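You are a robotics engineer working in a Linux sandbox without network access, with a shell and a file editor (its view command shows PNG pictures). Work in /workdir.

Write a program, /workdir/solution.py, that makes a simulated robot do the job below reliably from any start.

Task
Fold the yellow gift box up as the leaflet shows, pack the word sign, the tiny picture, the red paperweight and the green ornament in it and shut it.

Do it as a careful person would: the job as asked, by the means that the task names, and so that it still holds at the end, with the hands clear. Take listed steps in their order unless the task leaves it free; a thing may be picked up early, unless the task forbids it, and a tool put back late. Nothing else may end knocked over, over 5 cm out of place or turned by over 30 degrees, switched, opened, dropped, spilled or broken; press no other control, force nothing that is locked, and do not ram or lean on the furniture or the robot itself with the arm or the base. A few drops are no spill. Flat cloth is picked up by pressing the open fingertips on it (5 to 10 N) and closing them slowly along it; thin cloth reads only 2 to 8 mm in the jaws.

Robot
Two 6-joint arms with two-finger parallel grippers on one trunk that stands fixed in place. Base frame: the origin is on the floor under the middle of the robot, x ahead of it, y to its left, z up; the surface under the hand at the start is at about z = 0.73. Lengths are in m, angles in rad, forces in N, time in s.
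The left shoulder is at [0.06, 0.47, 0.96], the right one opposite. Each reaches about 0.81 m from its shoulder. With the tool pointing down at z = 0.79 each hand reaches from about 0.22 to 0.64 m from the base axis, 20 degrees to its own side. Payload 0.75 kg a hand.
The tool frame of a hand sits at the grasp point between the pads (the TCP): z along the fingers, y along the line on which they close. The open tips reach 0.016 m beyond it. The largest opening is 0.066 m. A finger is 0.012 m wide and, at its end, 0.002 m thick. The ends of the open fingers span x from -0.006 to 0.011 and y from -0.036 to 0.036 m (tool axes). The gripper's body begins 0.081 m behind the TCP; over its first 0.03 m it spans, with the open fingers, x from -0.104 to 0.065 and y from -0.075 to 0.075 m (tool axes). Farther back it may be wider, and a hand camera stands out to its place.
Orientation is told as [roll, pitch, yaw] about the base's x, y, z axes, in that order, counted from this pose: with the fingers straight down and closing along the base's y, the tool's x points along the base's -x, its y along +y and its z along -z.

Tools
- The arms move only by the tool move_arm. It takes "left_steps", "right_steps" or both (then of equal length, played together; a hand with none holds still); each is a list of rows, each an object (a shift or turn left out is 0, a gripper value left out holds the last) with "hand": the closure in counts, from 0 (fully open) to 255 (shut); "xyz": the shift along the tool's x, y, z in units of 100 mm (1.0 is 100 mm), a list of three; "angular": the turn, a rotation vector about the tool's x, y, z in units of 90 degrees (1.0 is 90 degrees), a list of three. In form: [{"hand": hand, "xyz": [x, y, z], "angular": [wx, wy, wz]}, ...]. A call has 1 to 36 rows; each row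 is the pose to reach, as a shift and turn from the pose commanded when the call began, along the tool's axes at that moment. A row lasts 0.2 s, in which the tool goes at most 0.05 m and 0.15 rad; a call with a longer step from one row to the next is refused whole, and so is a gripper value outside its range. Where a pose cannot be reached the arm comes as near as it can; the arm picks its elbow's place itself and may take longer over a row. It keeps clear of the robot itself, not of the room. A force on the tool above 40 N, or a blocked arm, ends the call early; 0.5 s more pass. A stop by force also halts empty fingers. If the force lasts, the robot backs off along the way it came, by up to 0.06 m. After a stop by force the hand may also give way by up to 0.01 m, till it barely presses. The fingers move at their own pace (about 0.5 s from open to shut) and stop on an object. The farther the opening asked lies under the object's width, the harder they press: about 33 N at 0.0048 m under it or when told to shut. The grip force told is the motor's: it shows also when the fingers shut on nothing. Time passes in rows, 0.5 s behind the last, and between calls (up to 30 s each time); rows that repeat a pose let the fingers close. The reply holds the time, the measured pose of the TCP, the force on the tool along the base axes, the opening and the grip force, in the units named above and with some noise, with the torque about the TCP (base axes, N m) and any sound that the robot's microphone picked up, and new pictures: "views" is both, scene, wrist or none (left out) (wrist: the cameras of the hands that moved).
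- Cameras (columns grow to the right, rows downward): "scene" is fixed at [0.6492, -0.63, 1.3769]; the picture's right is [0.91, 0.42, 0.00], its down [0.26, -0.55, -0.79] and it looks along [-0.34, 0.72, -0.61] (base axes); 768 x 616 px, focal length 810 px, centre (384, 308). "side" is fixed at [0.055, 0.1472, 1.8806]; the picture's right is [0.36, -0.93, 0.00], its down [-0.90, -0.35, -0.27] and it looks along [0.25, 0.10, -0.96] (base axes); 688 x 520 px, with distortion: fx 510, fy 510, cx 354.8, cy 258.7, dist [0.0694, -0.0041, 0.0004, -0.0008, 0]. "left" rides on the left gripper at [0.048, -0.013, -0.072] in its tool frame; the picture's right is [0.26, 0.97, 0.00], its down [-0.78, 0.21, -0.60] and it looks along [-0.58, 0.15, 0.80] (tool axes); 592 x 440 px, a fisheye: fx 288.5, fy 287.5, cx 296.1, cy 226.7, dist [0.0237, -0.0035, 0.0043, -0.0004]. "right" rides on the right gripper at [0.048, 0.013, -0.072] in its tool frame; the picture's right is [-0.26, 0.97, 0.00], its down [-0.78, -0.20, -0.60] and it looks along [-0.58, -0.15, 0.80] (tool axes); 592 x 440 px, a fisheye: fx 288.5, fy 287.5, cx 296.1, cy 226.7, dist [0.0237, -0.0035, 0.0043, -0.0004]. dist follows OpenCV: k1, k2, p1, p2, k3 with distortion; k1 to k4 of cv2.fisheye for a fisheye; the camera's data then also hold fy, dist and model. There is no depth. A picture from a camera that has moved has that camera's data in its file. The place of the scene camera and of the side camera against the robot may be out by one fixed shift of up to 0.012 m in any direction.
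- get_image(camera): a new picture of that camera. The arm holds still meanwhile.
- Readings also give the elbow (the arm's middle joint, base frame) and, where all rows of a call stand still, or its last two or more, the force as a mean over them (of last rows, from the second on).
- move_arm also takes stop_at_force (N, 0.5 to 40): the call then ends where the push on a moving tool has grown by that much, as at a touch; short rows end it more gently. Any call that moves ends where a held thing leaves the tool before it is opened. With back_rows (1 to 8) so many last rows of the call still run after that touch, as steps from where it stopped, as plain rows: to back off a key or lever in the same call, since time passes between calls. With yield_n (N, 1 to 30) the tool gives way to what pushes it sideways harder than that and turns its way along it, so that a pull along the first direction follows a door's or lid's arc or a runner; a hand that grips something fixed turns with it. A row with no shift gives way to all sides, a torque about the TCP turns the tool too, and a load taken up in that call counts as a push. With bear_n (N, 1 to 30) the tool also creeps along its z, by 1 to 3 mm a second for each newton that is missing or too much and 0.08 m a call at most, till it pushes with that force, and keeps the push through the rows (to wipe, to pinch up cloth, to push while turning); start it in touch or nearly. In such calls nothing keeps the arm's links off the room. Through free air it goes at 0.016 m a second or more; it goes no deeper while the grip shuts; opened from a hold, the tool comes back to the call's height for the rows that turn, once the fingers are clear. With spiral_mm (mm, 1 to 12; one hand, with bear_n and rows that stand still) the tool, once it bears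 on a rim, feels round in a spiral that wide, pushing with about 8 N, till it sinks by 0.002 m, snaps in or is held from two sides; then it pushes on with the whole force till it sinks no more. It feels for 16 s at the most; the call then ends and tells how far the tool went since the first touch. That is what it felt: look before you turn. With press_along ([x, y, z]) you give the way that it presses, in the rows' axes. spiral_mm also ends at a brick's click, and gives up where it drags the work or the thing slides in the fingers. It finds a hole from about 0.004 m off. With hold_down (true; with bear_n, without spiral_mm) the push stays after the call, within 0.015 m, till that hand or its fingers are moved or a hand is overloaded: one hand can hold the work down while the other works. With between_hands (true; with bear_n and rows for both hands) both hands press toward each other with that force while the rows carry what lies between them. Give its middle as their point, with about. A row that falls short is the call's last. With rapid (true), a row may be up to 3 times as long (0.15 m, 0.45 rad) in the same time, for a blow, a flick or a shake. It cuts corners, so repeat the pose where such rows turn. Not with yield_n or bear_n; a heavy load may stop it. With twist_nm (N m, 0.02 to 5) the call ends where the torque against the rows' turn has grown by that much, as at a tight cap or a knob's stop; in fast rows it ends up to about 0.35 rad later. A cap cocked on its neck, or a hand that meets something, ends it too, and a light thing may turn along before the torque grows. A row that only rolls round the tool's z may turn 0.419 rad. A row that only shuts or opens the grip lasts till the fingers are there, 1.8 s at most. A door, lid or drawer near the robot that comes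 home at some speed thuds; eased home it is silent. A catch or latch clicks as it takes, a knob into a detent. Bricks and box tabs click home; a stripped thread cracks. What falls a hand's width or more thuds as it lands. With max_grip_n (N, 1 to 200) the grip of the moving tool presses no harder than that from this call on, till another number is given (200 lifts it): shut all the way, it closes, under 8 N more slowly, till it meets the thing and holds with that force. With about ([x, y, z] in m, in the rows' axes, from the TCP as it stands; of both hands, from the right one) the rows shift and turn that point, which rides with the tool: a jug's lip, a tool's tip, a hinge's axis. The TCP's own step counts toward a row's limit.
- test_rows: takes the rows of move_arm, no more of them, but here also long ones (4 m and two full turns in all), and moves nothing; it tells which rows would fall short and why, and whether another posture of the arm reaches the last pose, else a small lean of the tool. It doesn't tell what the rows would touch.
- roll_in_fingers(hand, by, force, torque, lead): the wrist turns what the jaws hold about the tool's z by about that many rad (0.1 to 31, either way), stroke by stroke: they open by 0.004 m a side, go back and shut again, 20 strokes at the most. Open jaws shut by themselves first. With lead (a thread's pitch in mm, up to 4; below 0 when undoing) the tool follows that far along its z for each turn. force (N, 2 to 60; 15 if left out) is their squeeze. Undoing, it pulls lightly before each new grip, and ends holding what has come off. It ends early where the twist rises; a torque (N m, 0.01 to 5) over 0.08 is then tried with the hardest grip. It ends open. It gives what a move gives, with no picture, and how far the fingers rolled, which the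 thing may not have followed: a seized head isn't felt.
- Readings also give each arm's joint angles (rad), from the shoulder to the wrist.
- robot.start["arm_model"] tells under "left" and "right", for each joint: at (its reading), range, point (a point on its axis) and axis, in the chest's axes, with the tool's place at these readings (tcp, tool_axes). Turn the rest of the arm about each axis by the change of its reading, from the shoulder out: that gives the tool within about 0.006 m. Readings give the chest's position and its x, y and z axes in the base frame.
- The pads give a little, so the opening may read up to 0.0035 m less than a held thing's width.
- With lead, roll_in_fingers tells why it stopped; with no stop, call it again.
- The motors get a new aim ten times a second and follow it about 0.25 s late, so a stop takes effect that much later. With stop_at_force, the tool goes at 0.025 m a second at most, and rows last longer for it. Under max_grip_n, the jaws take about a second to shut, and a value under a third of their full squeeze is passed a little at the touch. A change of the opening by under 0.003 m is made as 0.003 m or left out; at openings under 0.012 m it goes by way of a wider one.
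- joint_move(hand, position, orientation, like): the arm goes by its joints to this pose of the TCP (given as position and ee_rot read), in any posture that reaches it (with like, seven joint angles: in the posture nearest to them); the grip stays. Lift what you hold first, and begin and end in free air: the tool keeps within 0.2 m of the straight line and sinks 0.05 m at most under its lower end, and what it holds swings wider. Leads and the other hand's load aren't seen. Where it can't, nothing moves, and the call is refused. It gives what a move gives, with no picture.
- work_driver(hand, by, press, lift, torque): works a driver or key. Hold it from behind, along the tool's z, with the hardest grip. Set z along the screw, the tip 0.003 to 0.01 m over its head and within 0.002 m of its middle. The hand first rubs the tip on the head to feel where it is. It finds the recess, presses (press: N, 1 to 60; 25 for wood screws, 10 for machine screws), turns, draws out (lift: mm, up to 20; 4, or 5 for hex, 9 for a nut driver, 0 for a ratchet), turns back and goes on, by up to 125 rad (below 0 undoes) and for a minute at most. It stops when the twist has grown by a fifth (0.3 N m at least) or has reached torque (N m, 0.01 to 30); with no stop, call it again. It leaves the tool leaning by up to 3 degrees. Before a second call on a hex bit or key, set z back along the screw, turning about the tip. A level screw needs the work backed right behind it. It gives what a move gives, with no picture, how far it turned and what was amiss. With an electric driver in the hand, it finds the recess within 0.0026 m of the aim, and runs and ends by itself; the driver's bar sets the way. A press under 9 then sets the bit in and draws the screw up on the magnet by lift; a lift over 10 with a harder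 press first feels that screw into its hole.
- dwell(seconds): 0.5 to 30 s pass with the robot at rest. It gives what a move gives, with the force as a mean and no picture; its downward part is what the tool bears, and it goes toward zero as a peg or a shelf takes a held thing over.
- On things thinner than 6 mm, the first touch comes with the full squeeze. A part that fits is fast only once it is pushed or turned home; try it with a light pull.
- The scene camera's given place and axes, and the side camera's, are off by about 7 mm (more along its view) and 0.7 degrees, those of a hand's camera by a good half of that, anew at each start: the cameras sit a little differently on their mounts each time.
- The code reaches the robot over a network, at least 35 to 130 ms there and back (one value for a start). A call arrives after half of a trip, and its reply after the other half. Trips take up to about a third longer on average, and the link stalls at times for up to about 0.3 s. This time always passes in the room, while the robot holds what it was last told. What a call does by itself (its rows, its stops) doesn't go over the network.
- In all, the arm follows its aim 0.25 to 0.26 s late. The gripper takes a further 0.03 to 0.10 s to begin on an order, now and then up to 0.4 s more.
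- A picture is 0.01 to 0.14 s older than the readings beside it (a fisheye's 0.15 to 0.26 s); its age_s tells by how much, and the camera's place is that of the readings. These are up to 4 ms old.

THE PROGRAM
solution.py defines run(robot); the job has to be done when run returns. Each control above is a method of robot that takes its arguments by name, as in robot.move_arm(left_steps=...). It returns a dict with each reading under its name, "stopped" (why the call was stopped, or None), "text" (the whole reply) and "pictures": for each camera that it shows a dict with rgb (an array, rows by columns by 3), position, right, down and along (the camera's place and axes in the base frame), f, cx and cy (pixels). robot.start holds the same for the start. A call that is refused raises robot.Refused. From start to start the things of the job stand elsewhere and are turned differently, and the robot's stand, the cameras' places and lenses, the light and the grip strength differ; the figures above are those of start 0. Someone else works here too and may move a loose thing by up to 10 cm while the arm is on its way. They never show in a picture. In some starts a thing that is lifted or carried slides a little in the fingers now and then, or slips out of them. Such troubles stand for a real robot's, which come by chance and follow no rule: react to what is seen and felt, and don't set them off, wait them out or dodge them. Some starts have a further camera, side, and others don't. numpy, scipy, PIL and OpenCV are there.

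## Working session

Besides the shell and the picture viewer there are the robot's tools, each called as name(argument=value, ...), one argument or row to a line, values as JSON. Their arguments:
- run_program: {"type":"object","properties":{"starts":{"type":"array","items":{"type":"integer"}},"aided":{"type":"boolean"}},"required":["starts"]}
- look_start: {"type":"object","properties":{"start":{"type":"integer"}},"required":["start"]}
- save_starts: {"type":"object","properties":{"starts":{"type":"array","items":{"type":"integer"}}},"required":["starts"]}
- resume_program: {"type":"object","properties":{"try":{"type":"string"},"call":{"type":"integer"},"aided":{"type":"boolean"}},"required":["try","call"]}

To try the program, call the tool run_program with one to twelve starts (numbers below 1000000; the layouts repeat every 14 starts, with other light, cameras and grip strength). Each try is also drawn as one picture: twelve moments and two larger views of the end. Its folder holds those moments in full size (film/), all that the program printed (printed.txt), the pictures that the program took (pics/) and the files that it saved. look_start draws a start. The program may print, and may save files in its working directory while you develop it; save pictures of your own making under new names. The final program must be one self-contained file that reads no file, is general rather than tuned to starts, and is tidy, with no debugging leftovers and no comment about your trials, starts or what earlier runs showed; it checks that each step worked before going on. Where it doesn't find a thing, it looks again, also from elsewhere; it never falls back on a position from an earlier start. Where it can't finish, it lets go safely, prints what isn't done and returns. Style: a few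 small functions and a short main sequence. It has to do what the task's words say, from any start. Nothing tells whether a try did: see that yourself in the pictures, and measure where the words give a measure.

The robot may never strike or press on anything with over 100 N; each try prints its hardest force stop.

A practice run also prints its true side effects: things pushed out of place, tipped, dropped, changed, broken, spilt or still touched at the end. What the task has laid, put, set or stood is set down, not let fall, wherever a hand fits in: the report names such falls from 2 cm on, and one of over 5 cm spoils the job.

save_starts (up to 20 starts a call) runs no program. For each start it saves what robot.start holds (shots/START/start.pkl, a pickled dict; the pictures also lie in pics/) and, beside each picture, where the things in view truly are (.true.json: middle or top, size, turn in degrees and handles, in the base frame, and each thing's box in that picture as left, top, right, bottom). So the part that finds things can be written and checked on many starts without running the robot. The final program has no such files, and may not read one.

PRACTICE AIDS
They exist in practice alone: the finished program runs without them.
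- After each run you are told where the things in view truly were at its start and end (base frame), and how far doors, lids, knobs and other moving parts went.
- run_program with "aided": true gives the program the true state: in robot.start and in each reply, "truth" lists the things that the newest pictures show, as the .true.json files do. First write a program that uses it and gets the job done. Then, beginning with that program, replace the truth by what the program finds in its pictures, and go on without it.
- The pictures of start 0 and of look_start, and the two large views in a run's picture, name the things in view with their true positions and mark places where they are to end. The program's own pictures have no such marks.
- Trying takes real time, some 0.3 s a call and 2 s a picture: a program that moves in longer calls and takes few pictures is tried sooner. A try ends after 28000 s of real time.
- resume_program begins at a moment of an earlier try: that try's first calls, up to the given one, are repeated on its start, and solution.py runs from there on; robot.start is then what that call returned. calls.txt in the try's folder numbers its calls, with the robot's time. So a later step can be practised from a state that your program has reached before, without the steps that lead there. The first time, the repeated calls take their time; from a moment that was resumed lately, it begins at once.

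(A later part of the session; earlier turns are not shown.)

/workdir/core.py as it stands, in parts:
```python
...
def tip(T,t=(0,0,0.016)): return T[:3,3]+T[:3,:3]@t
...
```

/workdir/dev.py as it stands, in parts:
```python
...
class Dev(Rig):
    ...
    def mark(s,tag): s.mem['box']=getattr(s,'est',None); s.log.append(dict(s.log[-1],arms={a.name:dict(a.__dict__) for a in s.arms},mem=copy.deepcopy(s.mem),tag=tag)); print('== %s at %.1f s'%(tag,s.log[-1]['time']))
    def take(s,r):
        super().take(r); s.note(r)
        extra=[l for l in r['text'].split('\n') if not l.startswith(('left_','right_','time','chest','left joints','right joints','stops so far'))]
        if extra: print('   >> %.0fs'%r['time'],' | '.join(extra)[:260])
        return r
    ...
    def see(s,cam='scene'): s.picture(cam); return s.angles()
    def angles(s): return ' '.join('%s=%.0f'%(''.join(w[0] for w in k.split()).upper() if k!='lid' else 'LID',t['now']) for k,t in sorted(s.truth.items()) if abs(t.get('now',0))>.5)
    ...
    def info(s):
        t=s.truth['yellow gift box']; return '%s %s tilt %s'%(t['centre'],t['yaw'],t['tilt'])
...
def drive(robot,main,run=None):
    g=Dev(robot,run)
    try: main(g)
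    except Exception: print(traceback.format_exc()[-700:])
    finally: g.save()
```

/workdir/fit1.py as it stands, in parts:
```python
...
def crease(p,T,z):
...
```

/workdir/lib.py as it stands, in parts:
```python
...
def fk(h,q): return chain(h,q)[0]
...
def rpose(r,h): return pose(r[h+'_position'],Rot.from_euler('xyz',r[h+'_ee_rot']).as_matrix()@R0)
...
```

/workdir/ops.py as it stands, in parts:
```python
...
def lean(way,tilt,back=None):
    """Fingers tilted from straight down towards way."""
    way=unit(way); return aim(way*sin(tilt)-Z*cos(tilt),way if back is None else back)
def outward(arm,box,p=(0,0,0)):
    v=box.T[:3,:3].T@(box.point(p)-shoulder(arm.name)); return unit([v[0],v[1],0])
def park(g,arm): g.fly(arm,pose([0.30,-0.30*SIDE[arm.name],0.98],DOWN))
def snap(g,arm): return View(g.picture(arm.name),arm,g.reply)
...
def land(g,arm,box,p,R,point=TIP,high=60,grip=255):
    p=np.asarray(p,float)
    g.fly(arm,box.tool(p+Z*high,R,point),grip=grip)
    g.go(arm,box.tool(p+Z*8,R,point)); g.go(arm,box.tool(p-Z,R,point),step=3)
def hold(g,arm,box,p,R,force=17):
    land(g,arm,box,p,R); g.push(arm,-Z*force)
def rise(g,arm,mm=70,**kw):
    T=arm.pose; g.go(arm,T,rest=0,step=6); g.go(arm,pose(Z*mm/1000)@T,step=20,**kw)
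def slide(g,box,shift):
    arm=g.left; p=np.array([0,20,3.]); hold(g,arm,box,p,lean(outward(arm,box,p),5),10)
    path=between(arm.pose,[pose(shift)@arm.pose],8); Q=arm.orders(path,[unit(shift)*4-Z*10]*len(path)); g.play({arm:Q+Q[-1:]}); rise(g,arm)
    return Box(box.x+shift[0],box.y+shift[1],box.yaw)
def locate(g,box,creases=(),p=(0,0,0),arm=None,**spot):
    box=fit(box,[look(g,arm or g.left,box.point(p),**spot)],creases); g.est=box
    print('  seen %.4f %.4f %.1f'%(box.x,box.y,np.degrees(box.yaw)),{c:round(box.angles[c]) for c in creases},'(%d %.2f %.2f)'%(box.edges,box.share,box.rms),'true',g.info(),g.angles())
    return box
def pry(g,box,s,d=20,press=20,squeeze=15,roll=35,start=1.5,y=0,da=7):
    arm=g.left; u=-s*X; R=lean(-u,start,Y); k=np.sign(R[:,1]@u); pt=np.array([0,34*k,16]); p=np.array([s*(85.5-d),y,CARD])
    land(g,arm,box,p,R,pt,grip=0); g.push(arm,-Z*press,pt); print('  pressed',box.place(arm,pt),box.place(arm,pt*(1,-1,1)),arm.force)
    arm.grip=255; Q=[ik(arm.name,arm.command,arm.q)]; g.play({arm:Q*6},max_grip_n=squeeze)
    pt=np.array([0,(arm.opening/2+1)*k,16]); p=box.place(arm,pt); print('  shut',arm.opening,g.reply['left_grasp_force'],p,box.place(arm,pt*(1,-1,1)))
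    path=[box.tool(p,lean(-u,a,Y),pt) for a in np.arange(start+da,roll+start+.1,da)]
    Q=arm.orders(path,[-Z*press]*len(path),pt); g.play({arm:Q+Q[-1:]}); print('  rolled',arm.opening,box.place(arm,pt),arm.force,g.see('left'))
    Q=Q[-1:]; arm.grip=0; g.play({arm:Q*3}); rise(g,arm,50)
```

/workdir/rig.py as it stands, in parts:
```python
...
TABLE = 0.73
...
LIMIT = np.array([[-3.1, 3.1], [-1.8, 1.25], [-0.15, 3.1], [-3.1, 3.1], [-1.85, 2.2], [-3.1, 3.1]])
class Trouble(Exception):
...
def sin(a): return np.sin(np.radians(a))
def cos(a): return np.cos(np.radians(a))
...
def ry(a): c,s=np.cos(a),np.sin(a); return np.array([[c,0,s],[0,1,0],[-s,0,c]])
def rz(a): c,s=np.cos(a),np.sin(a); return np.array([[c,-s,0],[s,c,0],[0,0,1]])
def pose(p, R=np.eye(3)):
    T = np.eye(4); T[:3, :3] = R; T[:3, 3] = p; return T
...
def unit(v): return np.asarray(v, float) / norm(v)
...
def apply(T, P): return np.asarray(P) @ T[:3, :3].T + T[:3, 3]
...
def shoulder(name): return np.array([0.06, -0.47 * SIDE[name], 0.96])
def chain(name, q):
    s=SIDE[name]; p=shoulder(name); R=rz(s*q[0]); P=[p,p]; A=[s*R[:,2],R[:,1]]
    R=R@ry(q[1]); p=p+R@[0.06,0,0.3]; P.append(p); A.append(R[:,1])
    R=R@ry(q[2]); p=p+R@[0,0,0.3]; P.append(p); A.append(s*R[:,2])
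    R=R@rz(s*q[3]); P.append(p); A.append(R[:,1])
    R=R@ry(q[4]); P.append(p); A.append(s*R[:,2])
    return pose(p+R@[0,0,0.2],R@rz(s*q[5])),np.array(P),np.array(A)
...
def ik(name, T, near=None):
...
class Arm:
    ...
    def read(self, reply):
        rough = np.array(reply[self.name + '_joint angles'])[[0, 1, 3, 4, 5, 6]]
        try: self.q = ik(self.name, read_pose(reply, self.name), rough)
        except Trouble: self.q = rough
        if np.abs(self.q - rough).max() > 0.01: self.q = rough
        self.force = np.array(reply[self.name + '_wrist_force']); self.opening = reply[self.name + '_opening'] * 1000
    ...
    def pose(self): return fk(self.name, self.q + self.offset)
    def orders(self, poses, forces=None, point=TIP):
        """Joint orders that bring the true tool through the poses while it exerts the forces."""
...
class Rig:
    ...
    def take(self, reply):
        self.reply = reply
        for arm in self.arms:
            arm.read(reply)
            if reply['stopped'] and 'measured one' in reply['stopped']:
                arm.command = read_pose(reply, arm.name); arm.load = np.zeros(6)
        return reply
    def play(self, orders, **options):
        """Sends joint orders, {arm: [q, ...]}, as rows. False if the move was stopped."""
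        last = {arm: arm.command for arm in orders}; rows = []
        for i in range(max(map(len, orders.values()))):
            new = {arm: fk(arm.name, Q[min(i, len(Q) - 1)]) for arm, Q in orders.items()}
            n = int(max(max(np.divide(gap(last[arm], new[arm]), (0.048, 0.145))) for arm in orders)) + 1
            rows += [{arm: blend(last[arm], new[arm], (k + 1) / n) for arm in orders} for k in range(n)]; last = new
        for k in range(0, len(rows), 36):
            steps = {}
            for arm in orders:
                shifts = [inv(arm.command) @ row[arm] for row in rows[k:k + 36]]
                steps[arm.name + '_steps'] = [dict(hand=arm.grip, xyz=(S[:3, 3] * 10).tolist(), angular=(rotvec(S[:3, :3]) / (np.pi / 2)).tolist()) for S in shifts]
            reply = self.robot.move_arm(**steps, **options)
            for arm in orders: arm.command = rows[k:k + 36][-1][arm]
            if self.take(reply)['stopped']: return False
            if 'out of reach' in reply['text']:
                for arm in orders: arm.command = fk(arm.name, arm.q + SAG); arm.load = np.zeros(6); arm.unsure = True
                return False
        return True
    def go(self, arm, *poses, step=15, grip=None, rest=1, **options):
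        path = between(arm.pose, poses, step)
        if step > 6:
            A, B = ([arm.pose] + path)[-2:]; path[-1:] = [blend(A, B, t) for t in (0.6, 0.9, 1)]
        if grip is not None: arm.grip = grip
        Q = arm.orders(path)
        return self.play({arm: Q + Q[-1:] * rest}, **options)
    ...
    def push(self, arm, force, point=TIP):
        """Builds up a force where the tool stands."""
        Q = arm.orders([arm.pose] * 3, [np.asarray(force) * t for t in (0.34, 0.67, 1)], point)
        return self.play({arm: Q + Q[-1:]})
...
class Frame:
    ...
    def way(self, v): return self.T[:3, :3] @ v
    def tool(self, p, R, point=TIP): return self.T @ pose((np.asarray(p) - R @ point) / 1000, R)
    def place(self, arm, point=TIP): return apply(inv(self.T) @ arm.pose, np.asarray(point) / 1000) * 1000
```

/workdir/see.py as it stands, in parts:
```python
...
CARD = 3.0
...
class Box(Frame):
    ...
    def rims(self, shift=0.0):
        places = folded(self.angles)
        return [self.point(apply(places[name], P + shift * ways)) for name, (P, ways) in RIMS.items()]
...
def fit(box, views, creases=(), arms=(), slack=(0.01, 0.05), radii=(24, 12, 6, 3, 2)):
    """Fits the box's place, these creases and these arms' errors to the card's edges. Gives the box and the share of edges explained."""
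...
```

run_program(
  starts=[1],
  aided=true,
)

```text
start 1: the program ran to its end; ended at 203 s after 86 calls; force stops 4, the hardest at 50 N; side effects: none; picture: runs/016_start1/film.png
truly, at the start (base frame, m): yellow gift box middle [0.292, 0.093, 0.731], turned -47.0 degrees; word sign middle [0.559, -0.056, 0.75], turned -60.0 degrees; yellow gift box inside top [0.293, 0.094, 0.733], turned -47.0 degrees; tiny picture middle [0.596, -0.151, 0.748], turned -74.0 degrees; red paperweight middle [0.466, -0.092, 0.751], turned -52.0 degrees; green ornament middle [0.504, -0.179, 0.75], turned -86.0 degrees; yellow gift box back wall middle [0.358, 0.154, 0.731], turned to -0.0 degrees (shut 90.0, open 0.0); yellow gift box right back ear middle [0.429, 0.076, 0.731], turned to 0.0 degrees (shut 90.0, open 0.0); yellow gift box right side middle [0.363, 0.015, 0.731], turned to 0.0 degrees (shut 90.0, open 0.0); yellow gift box left back ear middle [0.287, 0.231, 0.731], turned to 0.0 degrees (shut 90.0, open 0.0); yellow gift box lid middle [0.421, 0.211, 0.731], turned to -0.0 degrees (shut 90.0, open 0.0); yellow gift box left side middle [0.221, 0.17, 0.731], turned to 0.0 degrees (shut 90.0, open 0.0); yellow gift box right front ear middle [0.296, -0.046, 0.731], turned to 0.0 degrees (shut 90.0, open 0.0); yellow gift box front wall middle [0.225, 0.032, 0.731], turned to -0.0 degrees (shut 90.0, open 0.0); yellow gift box right lid wing middle [0.488, 0.143, 0.731], turned to 0.0 degrees (shut 90.0, open 0.0); yellow gift box left lid wing middle [0.358, 0.283, 0.731], turned to 0.0 degrees (shut 90.0, open 0.0)
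truly, at the end (base frame, m): yellow gift box middle [0.312, 0.151, 0.732], turned -50.0 degrees; word sign middle [0.559, -0.056, 0.75], turned -60.0 degrees; yellow gift box inside top [0.313, 0.152, 0.733], turned -50.0 degrees; tiny picture middle [0.596, -0.151, 0.748], turned -74.0 degrees; red paperweight middle [0.466, -0.092, 0.751], turned -52.0 degrees; green ornament middle [0.504, -0.179, 0.75], turned -86.0 degrees; yellow gift box left side middle [0.245, 0.232, 0.732], turned to 0.9 degrees (shut 90.0, open 0.0); yellow gift box back wall middle [0.381, 0.209, 0.732], turned to 0.0 degrees (shut 90.0, open 0.0); yellow gift box front wall middle [0.242, 0.093, 0.732], turned to 0.5 degrees (shut 90.0, open 0.0); yellow gift box wall top middle [0.225, 0.079, 0.732], turned to -0.0 degrees (shut 90.0, open 0.0); yellow gift box left back ear middle [0.314, 0.289, 0.732], turned to 0.7 degrees (shut 90.0, open 0.0); yellow gift box left front ear middle [0.175, 0.173, 0.732], turned to 0.5 degrees (shut 90.0, open 0.0); yellow gift box right side middle [0.379, 0.07, 0.732], turned to 0.6 degrees (shut 90.0, open 0.0); yellow gift box inner wall middle [0.208, 0.065, 0.732], turned to -0.0 degrees (shut 90.0, open 0.0); yellow gift box right back ear middle [0.448, 0.128, 0.732], turned to 0.8 degrees (shut 90.0, open 0.0); yellow gift box right front ear middle [0.309, 0.012, 0.732], turned to 0.5 degrees (shut 90.0, open 0.0)
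truly, parts that move: yellow gift box back wall turns from 90 (shut) to 0 (open) degrees: -0 at the start, -0 to 0.3 on the way, 0 at the end; yellow gift box right back ear turns from 90 (shut) to 0 (open) degrees: 0 at the start, 0 to 0.8 on the way, 0.8 at the end; yellow gift box right side turns from 90 (shut) to 0 (open) degrees: 0 at the start, 0 to 0.6 on the way, 0.6 at the end; yellow gift box left back ear turns from 90 (shut) to 0 (open) degrees: 0 at the start, 0 to 1.1 on the way, 0.7 at the end; yellow gift box lid turns from 90 (shut) to 0 (open) degrees: -0 at the start, -0.4 to -0 on the way, -0 at the end; yellow gift box left side turns from 90 (shut) to 0 (open) degrees: 0 at the start, 0 to 1.1 on the way, 0.9 at the end; yellow gift box right front ear turns from 90 (shut) to 0 (open) degrees: 0 at the start, 0 to 0.5 on the way, 0.5 at the end; yellow gift box front wall turns from 90 (shut) to 0 (open) degrees: -0 at the start, -0 to 1.1 on the way, 0.5 at the end
ol passed its limit at 40 N (the readings are from after the stop); the commanded pose is now the measured one
  shut 47.300000000000004 1.5 [69.504  0.771  1.497] [118.803   0.891   1.704]
   !! joints left [ 0.917  0.638  1.479 -0.124 -0.08   0.961] [0.928 0.797 1.966 0.651 0.733 1.734]
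   >> 168s left hand out of reach, approached as far as the arm can: row 5 (row 5: the arm can't take that pose from this posture; short by 0.005 m and 0.087 rad)
  rolled 0.0 [59.093  2.539 -9.958] [ 0.4 -2.1  5.7] FW=1 LBE=1 LFE=1 LS=1 RBE=1
   !! joints left [ 0.928  0.638  1.966  0.651 -0.08   0.961] [ 0.928  0.638  1.966  0.651 -0.08   0.961]
   >> 169s left hand out of reach, approached as far as the arm can: row 1 (row 1: joint 6 at its end (1 is at the shoulder); short by 0.012 m and 0.017 rad)
   !! joints left [ 0.926  0.577  1.893 -0.877  0.013  2.505] [ 0.926  0.577  1.893 -0.877  0.013  2.505]
   !! joints left [ 0.924  0.451  1.878 -0.602  0.051  1.858] [ 0.927  0.528  1.907 -0.232  0.128  2.23 ]
  seen 0.3196 0.1549 -49.3 {('side', 1): 1} (246 0.92 0.25) true [0.315, 0.148, 0.731] -50.0 tilt 0 LBE=1 LFE=1 LS=1 RBE=1 RS=1
  pressed [65.26  -0.48   0.744] [133.232  -0.242   2.696] [ 3.6 -3.7 33.3]
   >> 190s stopped in row 1 (left hand): the force on the tool passed its limit at 44 N (the readings are from after the stop); the commanded pose is now the measured one
  shut 59.7 1.6 [65.863 -0.321  1.548] [127.553  -0.106   2.638]
   !! joints left [ 0.901  0.587  1.584 -0.073 -0.113  1.387] [0.907 0.74  2.054 0.203 0.678 1.66 ]
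   >> 192s left hand out of reach, approached as far as the arm can: row 5 (row 5: the arm can't take that pose from this posture; short by 0.004 m and 0.087 rad)
  rolled 3.2 [ 52.581   1.556 -11.176] [ 0.1 -0.3  2.5] LBE=1 LFE=1 LS=1 RBE=1 RS=1
   !! joints left [ 0.907  0.587  2.054  0.203 -0.113  1.387] [ 0.907  0.587  2.054  0.203 -0.113  1.387]
   !! joints left [ 0.914  0.535  2.021  0.241 -0.13   1.351] [ 0.914  0.535  2.021  0.241 -0.13   1.351]
   !! joints left [ 0.914  0.398  2.027  0.458 -0.085 -1.151] [ 0.914  0.485  2.029  2.742 -0.052  1.135]
   >> 196s left hand out of reach, approached as far as the arm can: row 2 (row 2: the arm can't take that pose from this posture; short by 0.004 m and 0.017 rad)
   !! joints left [ 0.902  0.16   2.001  0.021 -0.004 -0.036] [0.913 0.449 2.04  0.948 0.81  0.552]
  seen 0.3164 0.1580 -49.4 {('side', 1): 1} (252 0.97 0.23) true [0.312, 0.151, 0.732] -50.0 tilt 0 LBE=1 LS=1 RBE=1 RS=1
```

```bash
cd /workdir; head -c 2300 runs/016_start1/printed.txt; cat runs/016_start1/calls.txt | sed -n 26,42p | tr '\n' ';'
```

```text
(236 0.94 0.21) (494 0.96 0.22) (693 0.97 0.20) (904 0.98 0.20) (1194 0.97 0.24) (1363 0.96 0.27) [  0.   7.  -8. -24.  36.  40.] [ 2.  3. -4. -2. -7. -1.]
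(1549 0.96 0.29) (1778 0.96 0.27) (1845 0.95 0.29) (2050 0.96 0.27) (2224 0.96 0.25) (2472 0.96 0.27) [ 14.   5. -12.  20. -64. -56.] [ 2.  4. -6.  0. -5. -2.]
0.2975582655405206 0.09959556629797908 -46.58172755403092
== surveyed at 81.4 s
  seen 0.3290 0.1345 -47.4 {} (268 0.94 0.26) true [0.324, 0.127, 0.731] -48.0 tilt 0 
== dragged at 99.3 s
  pressed [-68.423   1.211   1.864] [-136.386    1.139    4.118] [ 3.4 -4.  12.3]
  shut 0.0 19.2 [-101.759    1.887    1.788] [-103.758    1.867    1.862]
  rolled 0.0 [-102.215    2.064    1.286] [-5.9 10.1 21.9] 
   >> 117s stopped in row 1 (left hand): the force on the tool passed its limit at 50 N (the readings are from after the stop); the commanded pose is now the measured one
  seen 0.3242 0.1370 -48.7 {('side', -1): 1} (261 0.98 0.15) true [0.319, 0.13, 0.731] -50.0 tilt 0 LBE=1 LFE=1 LS=1
  pressed [-59.453   0.336   1.578] [-127.449   -0.29     1.264] [ 0.3 -1.1 26.4]
  shut 63.5 14.4 [-60.562   0.372   1.572] [-126.058   -0.297    1.269]
  rolled 14.5 [-63.07    0.69  -11.848] [-5.4  6.2  2.7] LBE=1 LFE=1 LS=1
   >> 145s stopped in row 1 (left hand): the force on the tool passed its limit at 41 N (the readings are from after the stop); the commanded pose is now the measured one
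  seen 0.3267 0.1321 -48.9 {('side', -1): 3} (263 0.96 0.29) true [0.322, 0.125, 0.732] -50.0 tilt 0 FW=1 LBE=1 LFE=1 LS=1 RBE=1
  pressed [65.459  1.091  0.87 ] [133.431   1.468   2.783] [ 0.7  1.1 22.7]
   >> 166s stopped in row 1 (left hand): the force on the tool passed its limit at 40 N (the readings are from after the stop); the commanded pose is now the measured one
  shut 47.300000000000004 1.5 [69.504  0.771  1.497] [118.803   0.891   1.704]
   !! joints left [ 0.917  0.638  1.479 -0.124 -0.08   0.961] [0.928 0.797 1.966 0.651 0.733 1.734]
   >> 168s left hand out of reach, approached as far as the arm can: row 5 (row 5: the arm can't take that pose from this posture; short by 0.005 m and 0.087 rad)
  rolled 0.0 [59.093  2.539 -9.958] [ 0.4 -2.1  5.7] FW=1 LBE=1 LFE=1 LS=1 RBE=1
   !! joints left [ 0.928  0.638  1.966  0.651 -0.08   0.961] [ 0.928  0.638  1.966  0.651 -0.26 76.5 s get_image;27 81.4 s move_arm;28 85.8 s move_arm;29 88.1 s move_arm;30 90.1 s move_arm;31 91.6 s move_arm;32 94.4 s move_arm;33 95.3 s move_arm;34 97.3 s move_arm;35 99.3 s move_arm;36 99.4 s get_image;37 104.6 s move_arm;38 106.6 s move_arm;39 108.7 s move_arm;40 110.1 s move_arm;41 114.1 s move_arm;42 115.9 s move_arm;
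```

```bash
cd /workdir
cat >> rig.py <<'E'
def block(x, y, z, step=12):
    axes = [np.linspace(a, b, int((b - a) / step) + 2) for a, b in (x, y, z)]
    P = np.stack(np.meshgrid(*axes), -1).reshape(-1, 3)
    return P[((P == P.min(0)) | (P == P.max(0))).any(1)]
PALM = np.vstack([block((-22, 18), (-77, 77), (-100, -75)), block((-40, 22), (-32, 32), (-230, -100), 16),
                  block((-120, -40), (-23, 23), (-140, -96), 16), block((18, 65), (-22, 22), (-95, -70), 16)])
FINGER = np.array([(x * (6 + 21 * t), y, 16 - 64 * u) for u in np.arange(0, 1.45, 0.12) for t in [min(u, 1)] for x in (-1, 0, 1) for y in (4 * t, 2 + 26 * t)])
RING = np.array([(cos(a), sin(a)) for a in range(0, 360, 45)]) * 0.03
def hull(arm, q, opening=0):
    """Points on the hand and forearm at the true joint angles q."""
    T, P, A = chain(arm.name, q); finger = FINGER + (0, opening / 2, 0)
    forearm = np.linspace(P[2], P[3], 14)[:, None] + RING @ [A[2], np.cross(A[2], A[3])]
    return np.vstack([apply(T, np.vstack([finger, finger * (1, -1, 1), PALM]) / 1000), forearm.reshape(-1, 3)])
def sweep(arm, poses, opening=0):
    """The points that the arm covers at the poses, and the room (mm) left to its limits, the table and the robot's shelf."""
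    try: Q = np.array([ik(arm.name, T) for T in poses])
    except Trouble: return None, -np.inf
    points = np.array([hull(arm, q, opening) for q in Q]); body = points[:, 2 * len(FINGER):].reshape(-1, 3)
    joints = min((Q - LIMIT[:, 0]).min(), (LIMIT[:, 1] - Q).min(), Q[:, 4].min() - 0.2, Q[:, 2].min() - 0.45, 1.5 - np.abs(np.diff(Q, axis=0)).max(initial=0))
    points = points.reshape(-1, 3); shelf = np.maximum(points[:, 0] - 0.175, points[:, 2] - 0.85).min()
    return points, min(joints * 150, shelf * 1000, (body[:, 2].min() - TABLE) * 1000)
E
python3 - <<'E'
s=open('/workdir/ops.py').read()
s=s[:s.index('def pry(')]
s=s.replace("lean(outward(arm,box,p),5),10)","lean(outward(arm,box,p),5),7)").replace("unit(shift)*4-Z*10","unit(shift)*6-Z*7")
s+='''
def holder_for(arm,box,spots,avoid):
    """The spot and tool axes at which the arm can press on the box with most room."""
    tree=cKDTree(avoid); walls=np.vstack(box.rims()); walls=cKDTree(np.vstack([walls[walls[:,2]>TABLE+0.008],[0,0,0]])); best=(-np.inf,)
    for rank,p in enumerate(spots):
        out=outward(arm,box,p)
        for tilt in (10,20,30,40):
            for swing in (0,-35,35,-70,70):
                for spin in (0,-45,45,-90,90):
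                    R=lean(rz(np.radians(swing))@out,tilt)@rz(np.radians(spin)); P,room=sweep(arm,[box.tool(p,R)]); cost=2*rank+tilt/10+abs(swing)/35+abs(spin)/90
                    if min(room,30)-cost>best[0]:
                        room=min(room,30,tree.query(P,distance_upper_bound=.05)[0].min()*1000-10,walls.query(P,distance_upper_bound=.05)[0].min()*2000)
                        if room-cost>best[0]: best=(room-cost,room,p,R,(tilt,swing,spin))
    return best
def side_path(box,s,y,R,top,da=12,N=15,start=None):
    u=-s*X; pt=np.array([0,33*np.sign(R[:,1]@-u),16]); hinge=np.array([s*85.5,y,0]); p0=hinge-39.5*u if start is None else start; P=[];F=[]
    for a in list(np.arange(da,61,da))+list(np.arange(70,top+1,10)):
        M=ry(-s*np.radians(a)); r=np.interp(a,[60,90],[0,9])
        P.append(box.tool(hinge+M@(p0-hinge+u*r),R,pt)); F.append(box.way(M@(u*np.interp(a,[30,70],[N,0])+Z*np.interp(a,[0,11,40],[0,4,6]))))
    return P,F,pt
def plan_side(g,box,s,arms,tilt=3):
    options=[]
    for arm in arms:
        other=g.right if arm is g.left else g.left
        for y in (-40,0,40):
            for back in (Y,-Y):
                R=lean(-s*X,tilt,back); P,room=sweep(arm,side_path(box,s,y,R,100,20)[0],66)
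                if room>3:
                    h=holder_for(other,box,[np.array([-s*x,y,CARD]) for x in (0,25,50)],P)
                    if len(h)>1: options.append((min(h[0],room),arm,other,y,R,h))
    o=max(options,key=lambda o:o[0]); print('  plan',s,o[0],o[1].name,o[3],o[4][:,0],o[5][1:3],o[5][4]); return o[1:]
def lift_side(g,box,s,arm,y,R,N=15,da=12,down=4,top=100):
    u=-s*X; _,_,pt=side_path(box,s,y,R,top); edge=np.array([s*125,y,0.]); T=lambda p:box.tool(p,R,pt)
    land(g,arm,box,edge-4*u,R,pt,grip=0); p1=box.place(arm,pt)
    Q=arm.orders([T(p1+(edge-p1)*(1,0,0)*t) for t in (0,.3,.6,1,1)],[box.way(u*N*t-Z*down) for t in (0,.2,.5,.8,1)],pt); g.play({arm:Q+Q[-1:]}); p2=box.place(arm,pt)
    P,F,_=side_path(box,s,y,R,top,da,N,p2); arm.way=np.zeros(6)
    print('  landed',p1,'edge',p2,arm.force)
    Q=arm.orders(P,F,pt); g.play({arm:Q+Q[-1:]}); print('  top',box.place(arm,pt),g.see(arm.name))
    g.go(arm,T(edge+u*12+Z*32),step=8); rise(g,arm,60)
'''
open('/workdir/ops.py','w').write(s)
E
cat > solution.py <<'E'
import sys; sys.path.insert(0,'/workdir')
from dev import *; from ops import *
def run(robot): drive(robot,main,'016_start1')
def main(g):
    box=g.est; box=slide(g,box,np.array([.35-box.x,.15-box.y,0])); box=locate(g,box); g.mark('dragged')
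    for s in (1,-1):
        arm,other,y,R,(_,_,p,Rh,_)=plan_side(g,box,s,g.arms); park(g,arm); hold(g,other,box,p,Rh,16); print('  hold',box.place(other),other.force)
        for k in range(3):
            lift_side(g,box,s,arm,y,R); box=fit(box,[snap(g,arm)],[('side',s)]); print('  ',box.angles,box.share,g.angles(),g.info())
            if g.truth[['left side','right side'][s>0]]['now']>35: break
        park(g,arm); rise(g,other); park(g,other); box.angles['side',s]=g.truth[['left side','right side'][s>0]]['now']; box=locate(g,box,[('side',s)]); g.mark('side')
E
```

```text
(no output)
```

resume_program(
  try="runs/016_start1",
  call=36,
  aided=true,
)

```text
start 1: the program ran to its end; ended at 267 s after 94 calls; force stops 3, the hardest at 43 N; side effects: none; picture: runs/017_start1/film.png
truly, at the start (base frame, m): yellow gift box middle [0.292, 0.093, 0.731], turned -47.0 degrees; word sign middle [0.559, -0.056, 0.75], turned -60.0 degrees; yellow gift box inside top [0.293, 0.094, 0.733], turned -47.0 degrees; tiny picture middle [0.596, -0.151, 0.748], turned -74.0 degrees; red paperweight middle [0.466, -0.092, 0.751], turned -52.0 degrees; green ornament middle [0.504, -0.179, 0.75], turned -86.0 degrees; yellow gift box back wall middle [0.358, 0.154, 0.731], turned to -0.0 degrees (shut 90.0, open 0.0); yellow gift box right back ear middle [0.429, 0.076, 0.731], turned to 0.0 degrees (shut 90.0, open 0.0); yellow gift box right side middle [0.363, 0.015, 0.731], turned to 0.0 degrees (shut 90.0, open 0.0); yellow gift box left back ear middle [0.287, 0.231, 0.731], turned to 0.0 degrees (shut 90.0, open 0.0); yellow gift box lid middle [0.421, 0.211, 0.731], turned to -0.0 degrees (shut 90.0, open 0.0); yellow gift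 box left side middle [0.221, 0.17, 0.731], turned to 0.0 degrees (shut 90.0, open 0.0); yellow gift box right front ear middle [0.296, -0.046, 0.731], turned to 0.0 degrees (shut 90.0, open 0.0); yellow gift box front wall middle [0.225, 0.032, 0.731], turned to -0.0 degrees (shut 90.0, open 0.0); yellow gift box right lid wing middle [0.488, 0.143, 0.731], turned to 0.0 degrees (shut 90.0, open 0.0); yellow gift box left lid wing middle [0.358, 0.283, 0.731], turned to 0.0 degrees (shut 90.0, open 0.0)
truly, at the end (base frame, m): yellow gift box middle [0.345, 0.11, 0.732], turned -46.0 degrees; word sign middle [0.559, -0.056, 0.75], turned -60.0 degrees; yellow gift box inside top [0.347, 0.111, 0.733], turned -46.0 degrees; tiny picture middle [0.596, -0.151, 0.748], turned -74.0 degrees; red paperweight middle [0.466, -0.092, 0.751], turned -52.0 degrees; green ornament middle [0.504, -0.179, 0.75], turned -86.0 degrees; yellow gift box left side middle [0.273, 0.186, 0.732], turned to 0.0 degrees (shut 90.0, open 0.0); yellow gift box back wall middle [0.41, 0.173, 0.732], turned to 0.0 degrees (shut 90.0, open 0.0); yellow gift box front wall middle [0.28, 0.047, 0.732], turned to 0.5 degrees (shut 90.0, open 0.0); yellow gift box left back ear middle [0.337, 0.248, 0.732], turned to 0.3 degrees (shut 90.0, open 0.0); yellow gift box wall top middle [0.264, 0.031, 0.732], turned to -0.0 degrees (shut 90.0, open 0.0); yellow gift box left front ear middle [0.207, 0.122, 0.732], turned to 0.0 degrees (shut 90.0, open 0.0); yellow gift box right side middle [0.418, 0.034, 0.732], turned to 0.7 degrees (shut 90.0, open 0.0); yellow gift box inner wall middle [0.248, 0.016, 0.732], turned to -0.0 degrees (shut 90.0, open 0.0); yellow gift box right back ear middle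 [0.483, 0.097, 0.732], turned to 0.7 degrees (shut 90.0, open 0.0); yellow gift box right front ear middle [0.352, -0.029, 0.732], turned to 0.4 degrees (shut 90.0, open 0.0)
truly, parts that move: yellow gift box back wall turns from 90 (shut) to 0 (open) degrees: -0 at the start, -0 to 0.2 on the way, 0 at the end; yellow gift box right back ear turns from 90 (shut) to 0 (open) degrees: 0 at the start, 0 to 0.7 on the way, 0.7 at the end; yellow gift box right side turns from 90 (shut) to 0 (open) degrees: 0 at the start, 0 to 0.7 on the way, 0.7 at the end; yellow gift box left back ear turns from 90 (shut) to 0 (open) degrees: 0 at the start, 0 to 0.3 on the way, 0.3 at the end; yellow gift box lid turns from 90 (shut) to 0 (open) degrees: -0 at the start, -0 to -0 on the way, -0 at the end; yellow gift box left side turns from 90 (shut) to 0 (open) degrees: 0 at the start, 0 to 4.9 on the way, 0 at the end; yellow gift box right front ear turns from 90 (shut) to 0 (open) degrees: 0 at the start, 0 to 0.4 on the way, 0.4 at the end; yellow gift box front wall turns from 90 (shut) to 0 (open) degrees: -0 at the start, -0 to 0.6 on the way, 0.5 at the end
E=1 RS=1
   >> 217s hardest press of base, trunk or arm so far: 34 N
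   >> 218s hardest press of base, trunk or arm so far: 34 N
   >> 220s hardest press of base, trunk or arm so far: 34 N
   {('side', 1): np.float64(0.10007791212818691), ('side', -1): np.float64(0.17364791675315094)} 0.970873786407767 RBE=1 RS=1 [0.335, 0.118, 0.731] -47.0 tilt 0
   >> 222s hardest press of base, trunk or arm so far: 34 N
   >> 224s hardest press of base, trunk or arm so far: 34 N
   >> 226s hardest press of base, trunk or arm so far: 34 N
   >> 227s hardest press of base, trunk or arm so far: 34 N
  landed [-125.853   -0.083    0.91 ] edge [-98.341  -0.101  14.089] [-1.1  0.6 -4.7]
   >> 230s hardest press of base, trunk or arm so far: 34 N
  top [-59.685  -0.239   7.39 ] LS=1 RBE=1 RS=1
   >> 233s hardest press of base, trunk or arm so far: 34 N
   >> 234s hardest press of base, trunk or arm so far: 34 N
   >> 236s hardest press of base, trunk or arm so far: 34 N
   {('side', 1): np.float64(0.10007791212818691), ('side', -1): np.float64(2.1272685533745093)} 0.9803921568627451 LS=1 RBE=1 RS=1 [0.338, 0.117, 0.731] -47.0 tilt 0
   >> 238s hardest press of base, trunk or arm so far: 34 N
   >> 240s hardest press of base, trunk or arm so far: 34 N
   >> 241s hardest press of base, trunk or arm so far: 34 N
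   >> 243s hardest press of base, trunk or arm so far: 34 N
  landed [-126.028   -0.632    0.898] edge [-117.983    0.107    3.965] [-9.3  9.6 -9.1]
   >> 244s hardest press of base, trunk or arm so far: 34 N | stopped in row 3 (right hand): the force on the tool passed its limit at 40 N (the readings are from after the stop); the commanded pose is now the measured one
  top [-110.486    0.297   12.42 ] RBE=1 RS=1
   >> 246s hardest press of base, trunk or arm so far: 34 N
   >> 247s hardest press of base, trunk or arm so far: 34 N
   >> 249s hardest press of base, trunk or arm so far: 34 N
   {('side', 1): np.float64(0.10007791212818691), ('side', -1): np.float64(1.0277012695837229)} 0.9519230769230769 RBE=1 RS=1 [0.346, 0.111, 0.731] -46.0 tilt 0
   >> 253s hardest press of base, trunk or arm so far: 34 N
   >> 254s hardest press of base, trunk or arm so far: 34 N
   >> 256s hardest press of base, trunk or arm so far: 34 N
   >> 263s hardest press of base, trunk or arm so far: 34 N
   >> 267s hardest press of base, trunk or arm so far: 34 N
  seen 0.3507 0.1176 -45.1 {('side', -1): -1} (269 0.95 0.22) true [0.345, 0.11, 0.732] -46.0 tilt 0 RBE=1 RS=1
== side at 267.1 s
```

```bash
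cd /workdir; sed -i "s/'stops so far'))\]/'stops so far','hardest press'))]/" dev.py; grep -v 's hardest press of base, trunk or arm so far: [0-9]* N$' runs/017_start1/printed.txt | head -c 3800; grep -m1 'hardest press' runs/017_start1/printed.txt
```

```text
restored 38 99.3 99.4 dragged
  seen 0.3291 0.1345 -47.4 {} (275 0.98 0.18) true [0.324, 0.127, 0.731] -48.0 tilt 0 
== dragged at 113.2 s
  plan 1 -10.595086282750287 left -40 [-0.  1. -0.] (np.float64(-9.595086282750287), array([  0., -40.,   3.])) (10, 0, 0)
  hold [  1.672 -39.735   3.101] [ 0.6  1.1 23.6]
   !! hands within -21 mm at 128s
   >> 136s left hand out of reach, approached as far as the arm can: row 33 (row 33: the arm would meet the other arm; short by 0.005 m and 0.035 rad)
   !! hands within -20 mm at 136s
   >> 137s left hand out of reach, approached as far as the arm can: row 1 (row 1: the arm would meet the other arm; short by 0.02 m and 0.07 rad)
   !! hands within -20 mm at 137s
   >> 138s left hand out of reach, approached as far as the arm can: row 1 (row 1: the arm would meet the other arm; short by 0.008 m and 0.017 rad)
  landed [ 77.647  37.458 152.515] edge [113.53   37.03  128.526] [-9.9 10.5 -1.1]
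   !! hands within -20 mm at 140s
   >> 142s the right forearm leant on something, up to 12 N | stopped in row 7 (right hand): the force on the tool passed its limit at 40 N (the readings are from after the stop); the commanded pose is now the measured one
  top [-11.267  43.164  92.463] 
   !! hands within -32 mm at 142s
   >> 144s the right forearm leant on something, up to 35 N | hardest press of base, trunk or arm so far: 34 N | stopped in row 8 (left hand): the force on the tool passed its limit at 43 N (the readings are from after the stop) (hand on the other arm); the commanded pos
   !! hands within -22 mm at 144s
   !! hands within -10 mm at 145s
   {('side', 1): np.float64(-0.07709594394723017)} 0.9875  [0.324, 0.127, 0.731] -48.0 tilt 0
   !! hands within -32 mm at 148s
   >> 150s left hand out of reach, approached as far as the arm can: row 3 (row 3: the arm would meet the other arm; short by 0.024 m and 0.017 rad) | hardest press of base, trunk or arm so far: 34 N
   !! hands within -31 mm at 150s
   >> 150s left hand out of reach, approached as far as the arm can: row 1 (row 1: the arm would meet the other arm; short by 0.02 m and 0.017 rad) | hardest press of base, trunk or arm so far: 34 N
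   !! hands within -34 mm at 150s
   >> 151s left hand out of reach, approached as far as the arm can: row 1 (row 1: the arm would meet the other arm; short by 0.008 m and 0.0 rad) | hardest press of base, trunk or arm so far: 34 N
   !! hands within 1 mm at 151s
   >> 152s left hand out of reach, approached as far as the arm can: row 1 (row 1: the arm would meet the other arm; short by 0.011 m and 0.122 rad) | hardest press of base, trunk or arm so far: 34 N
  landed [ 75.666  45.872 152.22 ] edge [ 75.806  45.881 152.219] [-7.3 17.9 19. ]
   !! hands within 3 mm at 152s
   >> 153s left hand out of reach, approached as far as the arm can: row 1 (row 1: the arm would meet the other arm; short by 0.046 m and 0.14 rad) | hardest press of base, trunk or arm so far: 34 N
  top [ 75.872  45.956 152.218] 
   !! hands within -32 mm at 153s
   >> 154s left hand out of reach, approached as far as the arm can: row 1 (row 1: the arm would meet the other arm; short by 0.011 m and 0.0 rad) | hardest press of base, trunk or arm so far: 34 N
   !! hands within 2 mm at 154s
   >> 155s left hand out of reach, approached as far as the arm can: row 1 (row 1: the arm would meet the other arm; short by 0.005 m and 0.0 rad) | hardest press of base, trunk or arm so far: 34 N
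   !! hands within 11 mm at 155s
   {('side', 1): np.float64(0.5918925766662185)} 0.9754098360655737  [0.325, 0.126, 0.731] -48.0 tilt 0
   !! hands within -22 mm at 158s
   >> 159s left hand out of reach, approached as far as the arm can: row 3 (row 3: the arm would meet the other arm; short by 0.01 m and 0.0 rad) | hardest press of base, trunk or arm so    >> 144s the right forearm leant on something, up to 35 N | hardest press of base, trunk or arm so far: 34 N | stopped in row 8 (left hand): the force on the tool passed its limit at 43 N (the readings are from after the stop) (hand on the other arm); the commanded pos
```

View /workdir/runs/017_start1/film.png

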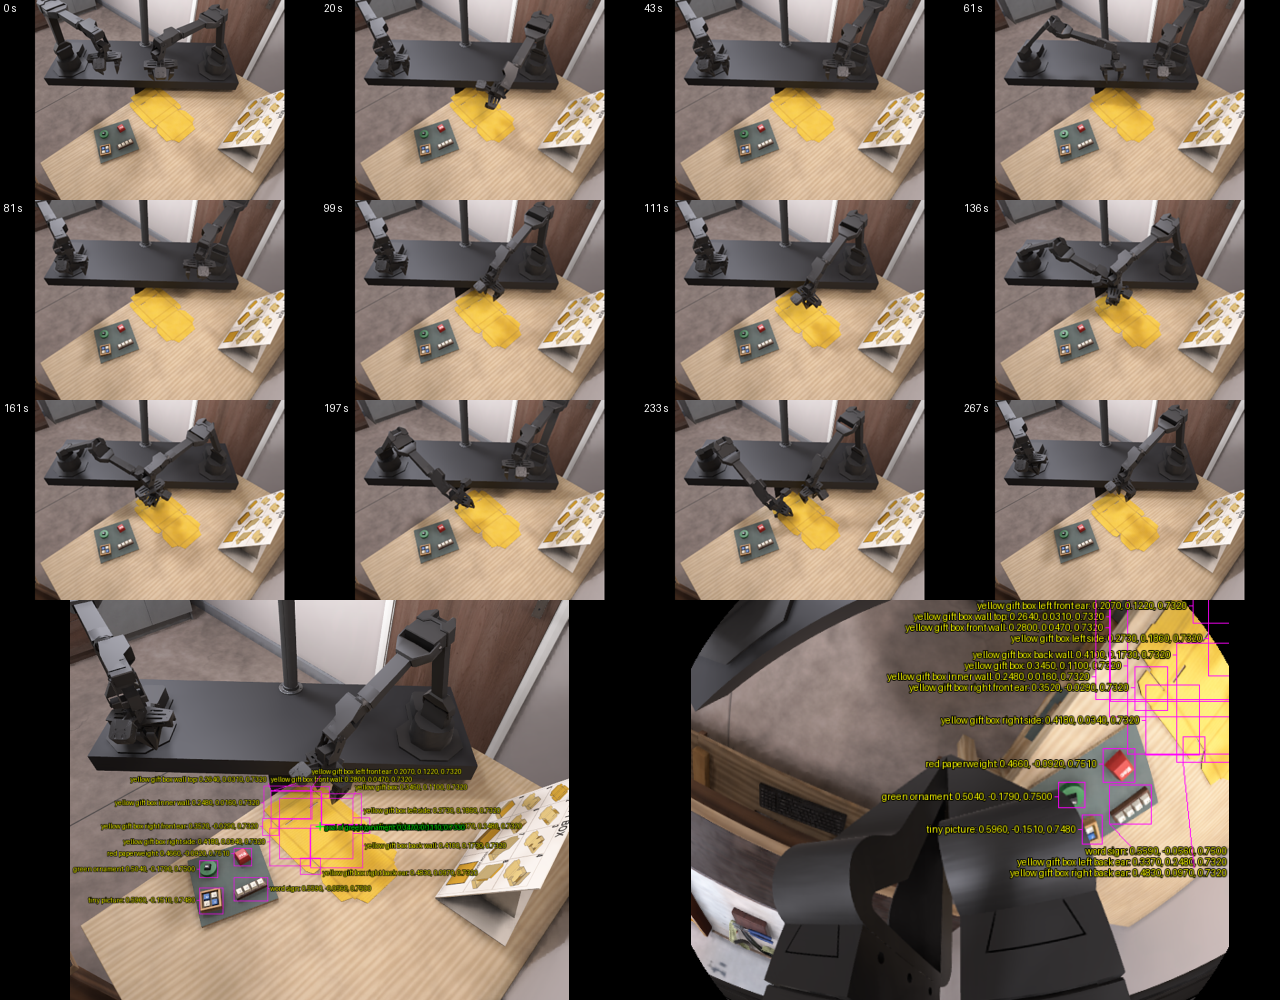

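```bash
cd /workdir; grep -v 's hardest press of base, trunk or arm so far: [0-9]* N$' runs/017_start1/printed.txt | grep -E 'plan|hold|landed|top' | tail -8; python3 - <<'E'
from core import *
for run in ('013_start5','011_start5','009_start5'):
  try: L=pickle.load(open('runs/%s/log.pkl'%run,'rb'))
  except Exception as e: print(e); continue
  print(run)
  for l in L[15:]:
    r=l['r']
    if run[:3]=='013' and r['time']<104 or r['time']>190: continue
    q=ik('left',rpose(r,'left')); qc=ik('left',l['cmd']['left'],q); T=fk('left',q); p=tip(T)-shoulder('left'); d=np.hypot(*p[:2])
    a=[t['now'] for t in r.get('truth',[]) if t['name'].endswith('left side')]
    e=(qc-q)*KP
    if a: print('%.0f'%r['time'],a,'Ft %.2f'%(e[0]/d),'az %.0f'%np.degrees(np.arctan2(p[1],p[0])),e.round(2),'z %.1f'%((tip(fk('left',q+l['cal']['left'][:6]))[2]-.73)*1e3))
E
```

```text
  hold [47.225 -0.559  7.109] [-4.  -6.  19.6]
  landed [-125.905   -0.367    0.874] edge [-118.289   -0.32     3.045] [-10.   12.4  -1. ]
  top [-68.352  -0.792  28.032] RBE=1 RS=1
  landed [-125.853   -0.083    0.91 ] edge [-98.341  -0.101  14.089] [-1.1  0.6 -4.7]
  top [-59.685  -0.239   7.39 ] LS=1 RBE=1 RS=1
  landed [-126.028   -0.632    0.898] edge [-117.983    0.107    3.965] [-9.3  9.6 -9.1]
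   >> 244s hardest press of base, trunk or arm so far: 34 N | stopped in row 3 (right hand): the force on the tool passed its limit at 40 N (the readings are from after the stop); the commanded pose is now the measured one
  top [-110.486    0.297   12.42 ] RBE=1 RS=1
013_start5
106 [11.6] Ft 0.26 az -55 [ 0.12 -0.4  -2.09  0.38  1.51 -0.26] z 4.2
108 [10.7] Ft 1.35 az -55 [ 0.62 -1.07 -2.51  0.46  0.23  0.01] z 3.1
113 [90.0] Ft 2.92 az -57 [ 1.42 -0.5  -3.99  0.48  0.46  0.  ] z 30.9
115 [45.1] Ft 0.13 az -56 [ 0.06 -0.77  0.14  0.09  0.4   0.06] z 21.6
125 [44.6] Ft 0.10 az -56 [ 0.05 -0.99 -0.5   0.15  0.5  -0.07] z 20.1
125 [44.6] Ft 0.10 az -56 [ 0.05 -0.99 -0.5   0.15  0.5  -0.07] z 20.1
131 [136.1] Ft 2.41 az -58 [ 1.22 -0.27 -3.03  0.57  0.08 -0.18] z 22.7
133 [69.6] Ft -0.73 az -57 [-0.34 -0.49  0.37  0.07  1.08 -0.04] z 21.9
144 [69.6] Ft -0.74 az -57 [-0.34 -0.93 -0.33 -0.08  0.84 -0.01] z 20.3
144 [69.6] Ft -0.74 az -57 [-0.34 -0.93 -0.33 -0.08  0.84 -0.01] z 20.3
149 [136.5] Ft 1.60 az -59 [ 0.81 -0.06 -4.48 -0.7  -0.36  0.36] z 22.9
170 [139.6] Ft 1.13 az -59 [ 0.57 -0.88 -3.04 -0.62  0.06  0.31] z 21.9
172 [83.2] Ft 0.19 az -56 [ 0.09 -1.42  0.47 -0.02 -0.27  0.17] z 20.9
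183 [83.2] Ft 0.14 az -57 [ 0.07 -1.85 -0.42 -0.35 -0.44  0.33] z 19.2
183 [83.2] Ft 0.14 az -57 [ 0.07 -1.85 -0.42 -0.35 -0.44  0.33] z 19.2
190 [149.0] Ft 0.00 az -59 [0. 0. 0. 0. 0. 0.] z 18.5
011_start5
69 [0.0] Ft -0.89 az -27 [-0.27 -2.15 -1.08 -0.06  0.04 -0.07] z 239.1
70 [0.0] Ft -0.89 az -27 [-0.27 -2.14 -1.03 -0.06 -0.01 -0.07] z 239.2
72 [0.0] Ft -0.89 az -27 [-0.27 -2.12 -0.98 -0.06 -0.07 -0.07] z 239.3
73 [0.0] Ft -0.89 az -27 [-0.27 -2.12 -0.98 -0.06 -0.07 -0.07] z 239.3
78 [0.1] Ft 0.54 az -53 [ 0.27 -1.34 -1.64 -0.06 -0.64  0.01] z 47.3
79 [0.1] Ft 0.24 az -54 [ 0.12 -0.84 -0.06  0.25 -0.1  -0.24] z 13.9
82 [0.1] Ft 0.70 az -54 [ 0.35 -1.21 -2.48 -0.3  -0.18  0.19] z 6.3
83 [0.3] Ft 6.37 az -54 [ 3.17 -3.47 -5.48  1.51 -2.21 -0.23] z 6.6
86 [4.4] Ft -0.50 az -58 [-0.25 -5.51 -3.49 -0.04 -0.1   0.16] z 34.7
90 [4.4] Ft -0.53 az -53 [-0.26 -6.16  0.54  0.34 -0.47 -0.16] z 29.8
91 [4.4] Ft 0.34 az -53 [ 0.16 -0.7  -3.41  0.06  0.33  0.01] z 42.8
93 [4.4] Ft -0.07 az -53 [-0.03 -0.63 -0.07  0.58 -0.73 -0.34] z 10.4
96 [4.4] Ft 0.14 az -54 [ 0.07 -1.24 -2.43  0.06 -0.11  0.14] z 2.3
97 [4.7] Ft 8.42 az -54 [ 4.2  -4.45 -6.92  1.42 -2.56  0.07] z 2.9
98 [31.2] Ft 8.82 az -54 [ 4.44 -7.2  -6.87  1.29 -1.94  0.16] z 19.7
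101 [11.6] Ft -0.48 az -53 [-0.23 -6.1   0.15 -0.05  0.   -0.28] z 25.7
[Errno 2] No such file or directory: 'runs/009_start5/log.pkl'
```

```bash
cd /workdir
python3 - <<'E'
s=open('/workdir/rig.py').read()
s=s.replace("if self.take(reply)['stopped']: return False","if self.take(reply)['stopped']: raise Trouble('the arm was stopped by force')")
s=s.replace("arm.unsure = True\n                return False\n        return True","arm.unsure = True\n                raise Trouble('the arm fell short')")
open('/workdir/rig.py','w').write(s)
s=open('/workdir/ops.py').read()
s=s[:s.index('def side_path(')]
s+='''
def pry(g,box,edge,u,press=6,squeeze=4,roll=24,start=-2.5,da=8,back=Y,span=62):
    """edge: a point of the flap's edge; u: the way from it to the crease."""
    arm=g.left; R=lean(-u,start,back); k=np.sign(R[:,1]@u); pt=np.array([0,34*k,16]); p=np.asarray(edge)+u*(span+1)+Z*CARD
    land(g,arm,box,p,R,pt,grip=0); g.push(arm,-Z*press,pt); a=(box.place(arm,pt)-p,box.place(arm,pt*(1,-1,1))[2],arm.force[2])
    arm.grip=255; Q=[ik(arm.name,arm.command,arm.q)]; g.play({arm:Q*8},max_grip_n=squeeze)
    pt=np.array([0,(arm.opening/2+1)*k,16]); p=box.place(arm,pt); print('  ',(press,squeeze,start,da),'pressed %s %.1f F%.0f'%a,'shut %.1f %.1fN z %.1f %.1f'%(arm.opening,g.reply['left_grasp_force'],p[2],box.place(arm,pt*(1,-1,1))[2]),end=' ')
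    path=[box.tool(p,lean(-u,a,back),pt) for a in np.arange(start+da,roll+start+.1,da)]
    Q=arm.orders(path,[-Z*press]*len(path),pt); g.play({arm:Q+Q[-1:]},views='wrist'); print('rolled %.1f z %.1f'%(arm.opening,box.place(arm,pt)[2]),g.angles())
    g.go(arm,pose(Z*.003)@arm.pose,grip=0,step=2,rest=2); g.go(arm,box.tool(p+Z*60+u*10,R,pt))
'''
open('/workdir/ops.py','w').write(s)
E
cat > solution.py <<'E'
import sys; sys.path.insert(0,'/workdir')
from dev import *; from ops import *
def run(robot): drive(robot,main,'016_start1')
def main(g):
    box=g.est
    for key,name,edge,u in ((('side',-1),'left side',(-125,0,0),X),(('side',1),'right side',(125,0,0),-X),(('wing',-1),'left lid wing',(-112.5,188,0),X)):
        for press,squeeze,start,da in ((6,4,-2.5,8),(9,6,-2.5,8),(13,9,-2,8),(8,3,-2,12)):
            pry(g,box,edge,u,press,squeeze,24,start,da); box=locate(g,box,[key])
            if g.truth[name]['now']>6: break
E
```

```text
(no output)
```

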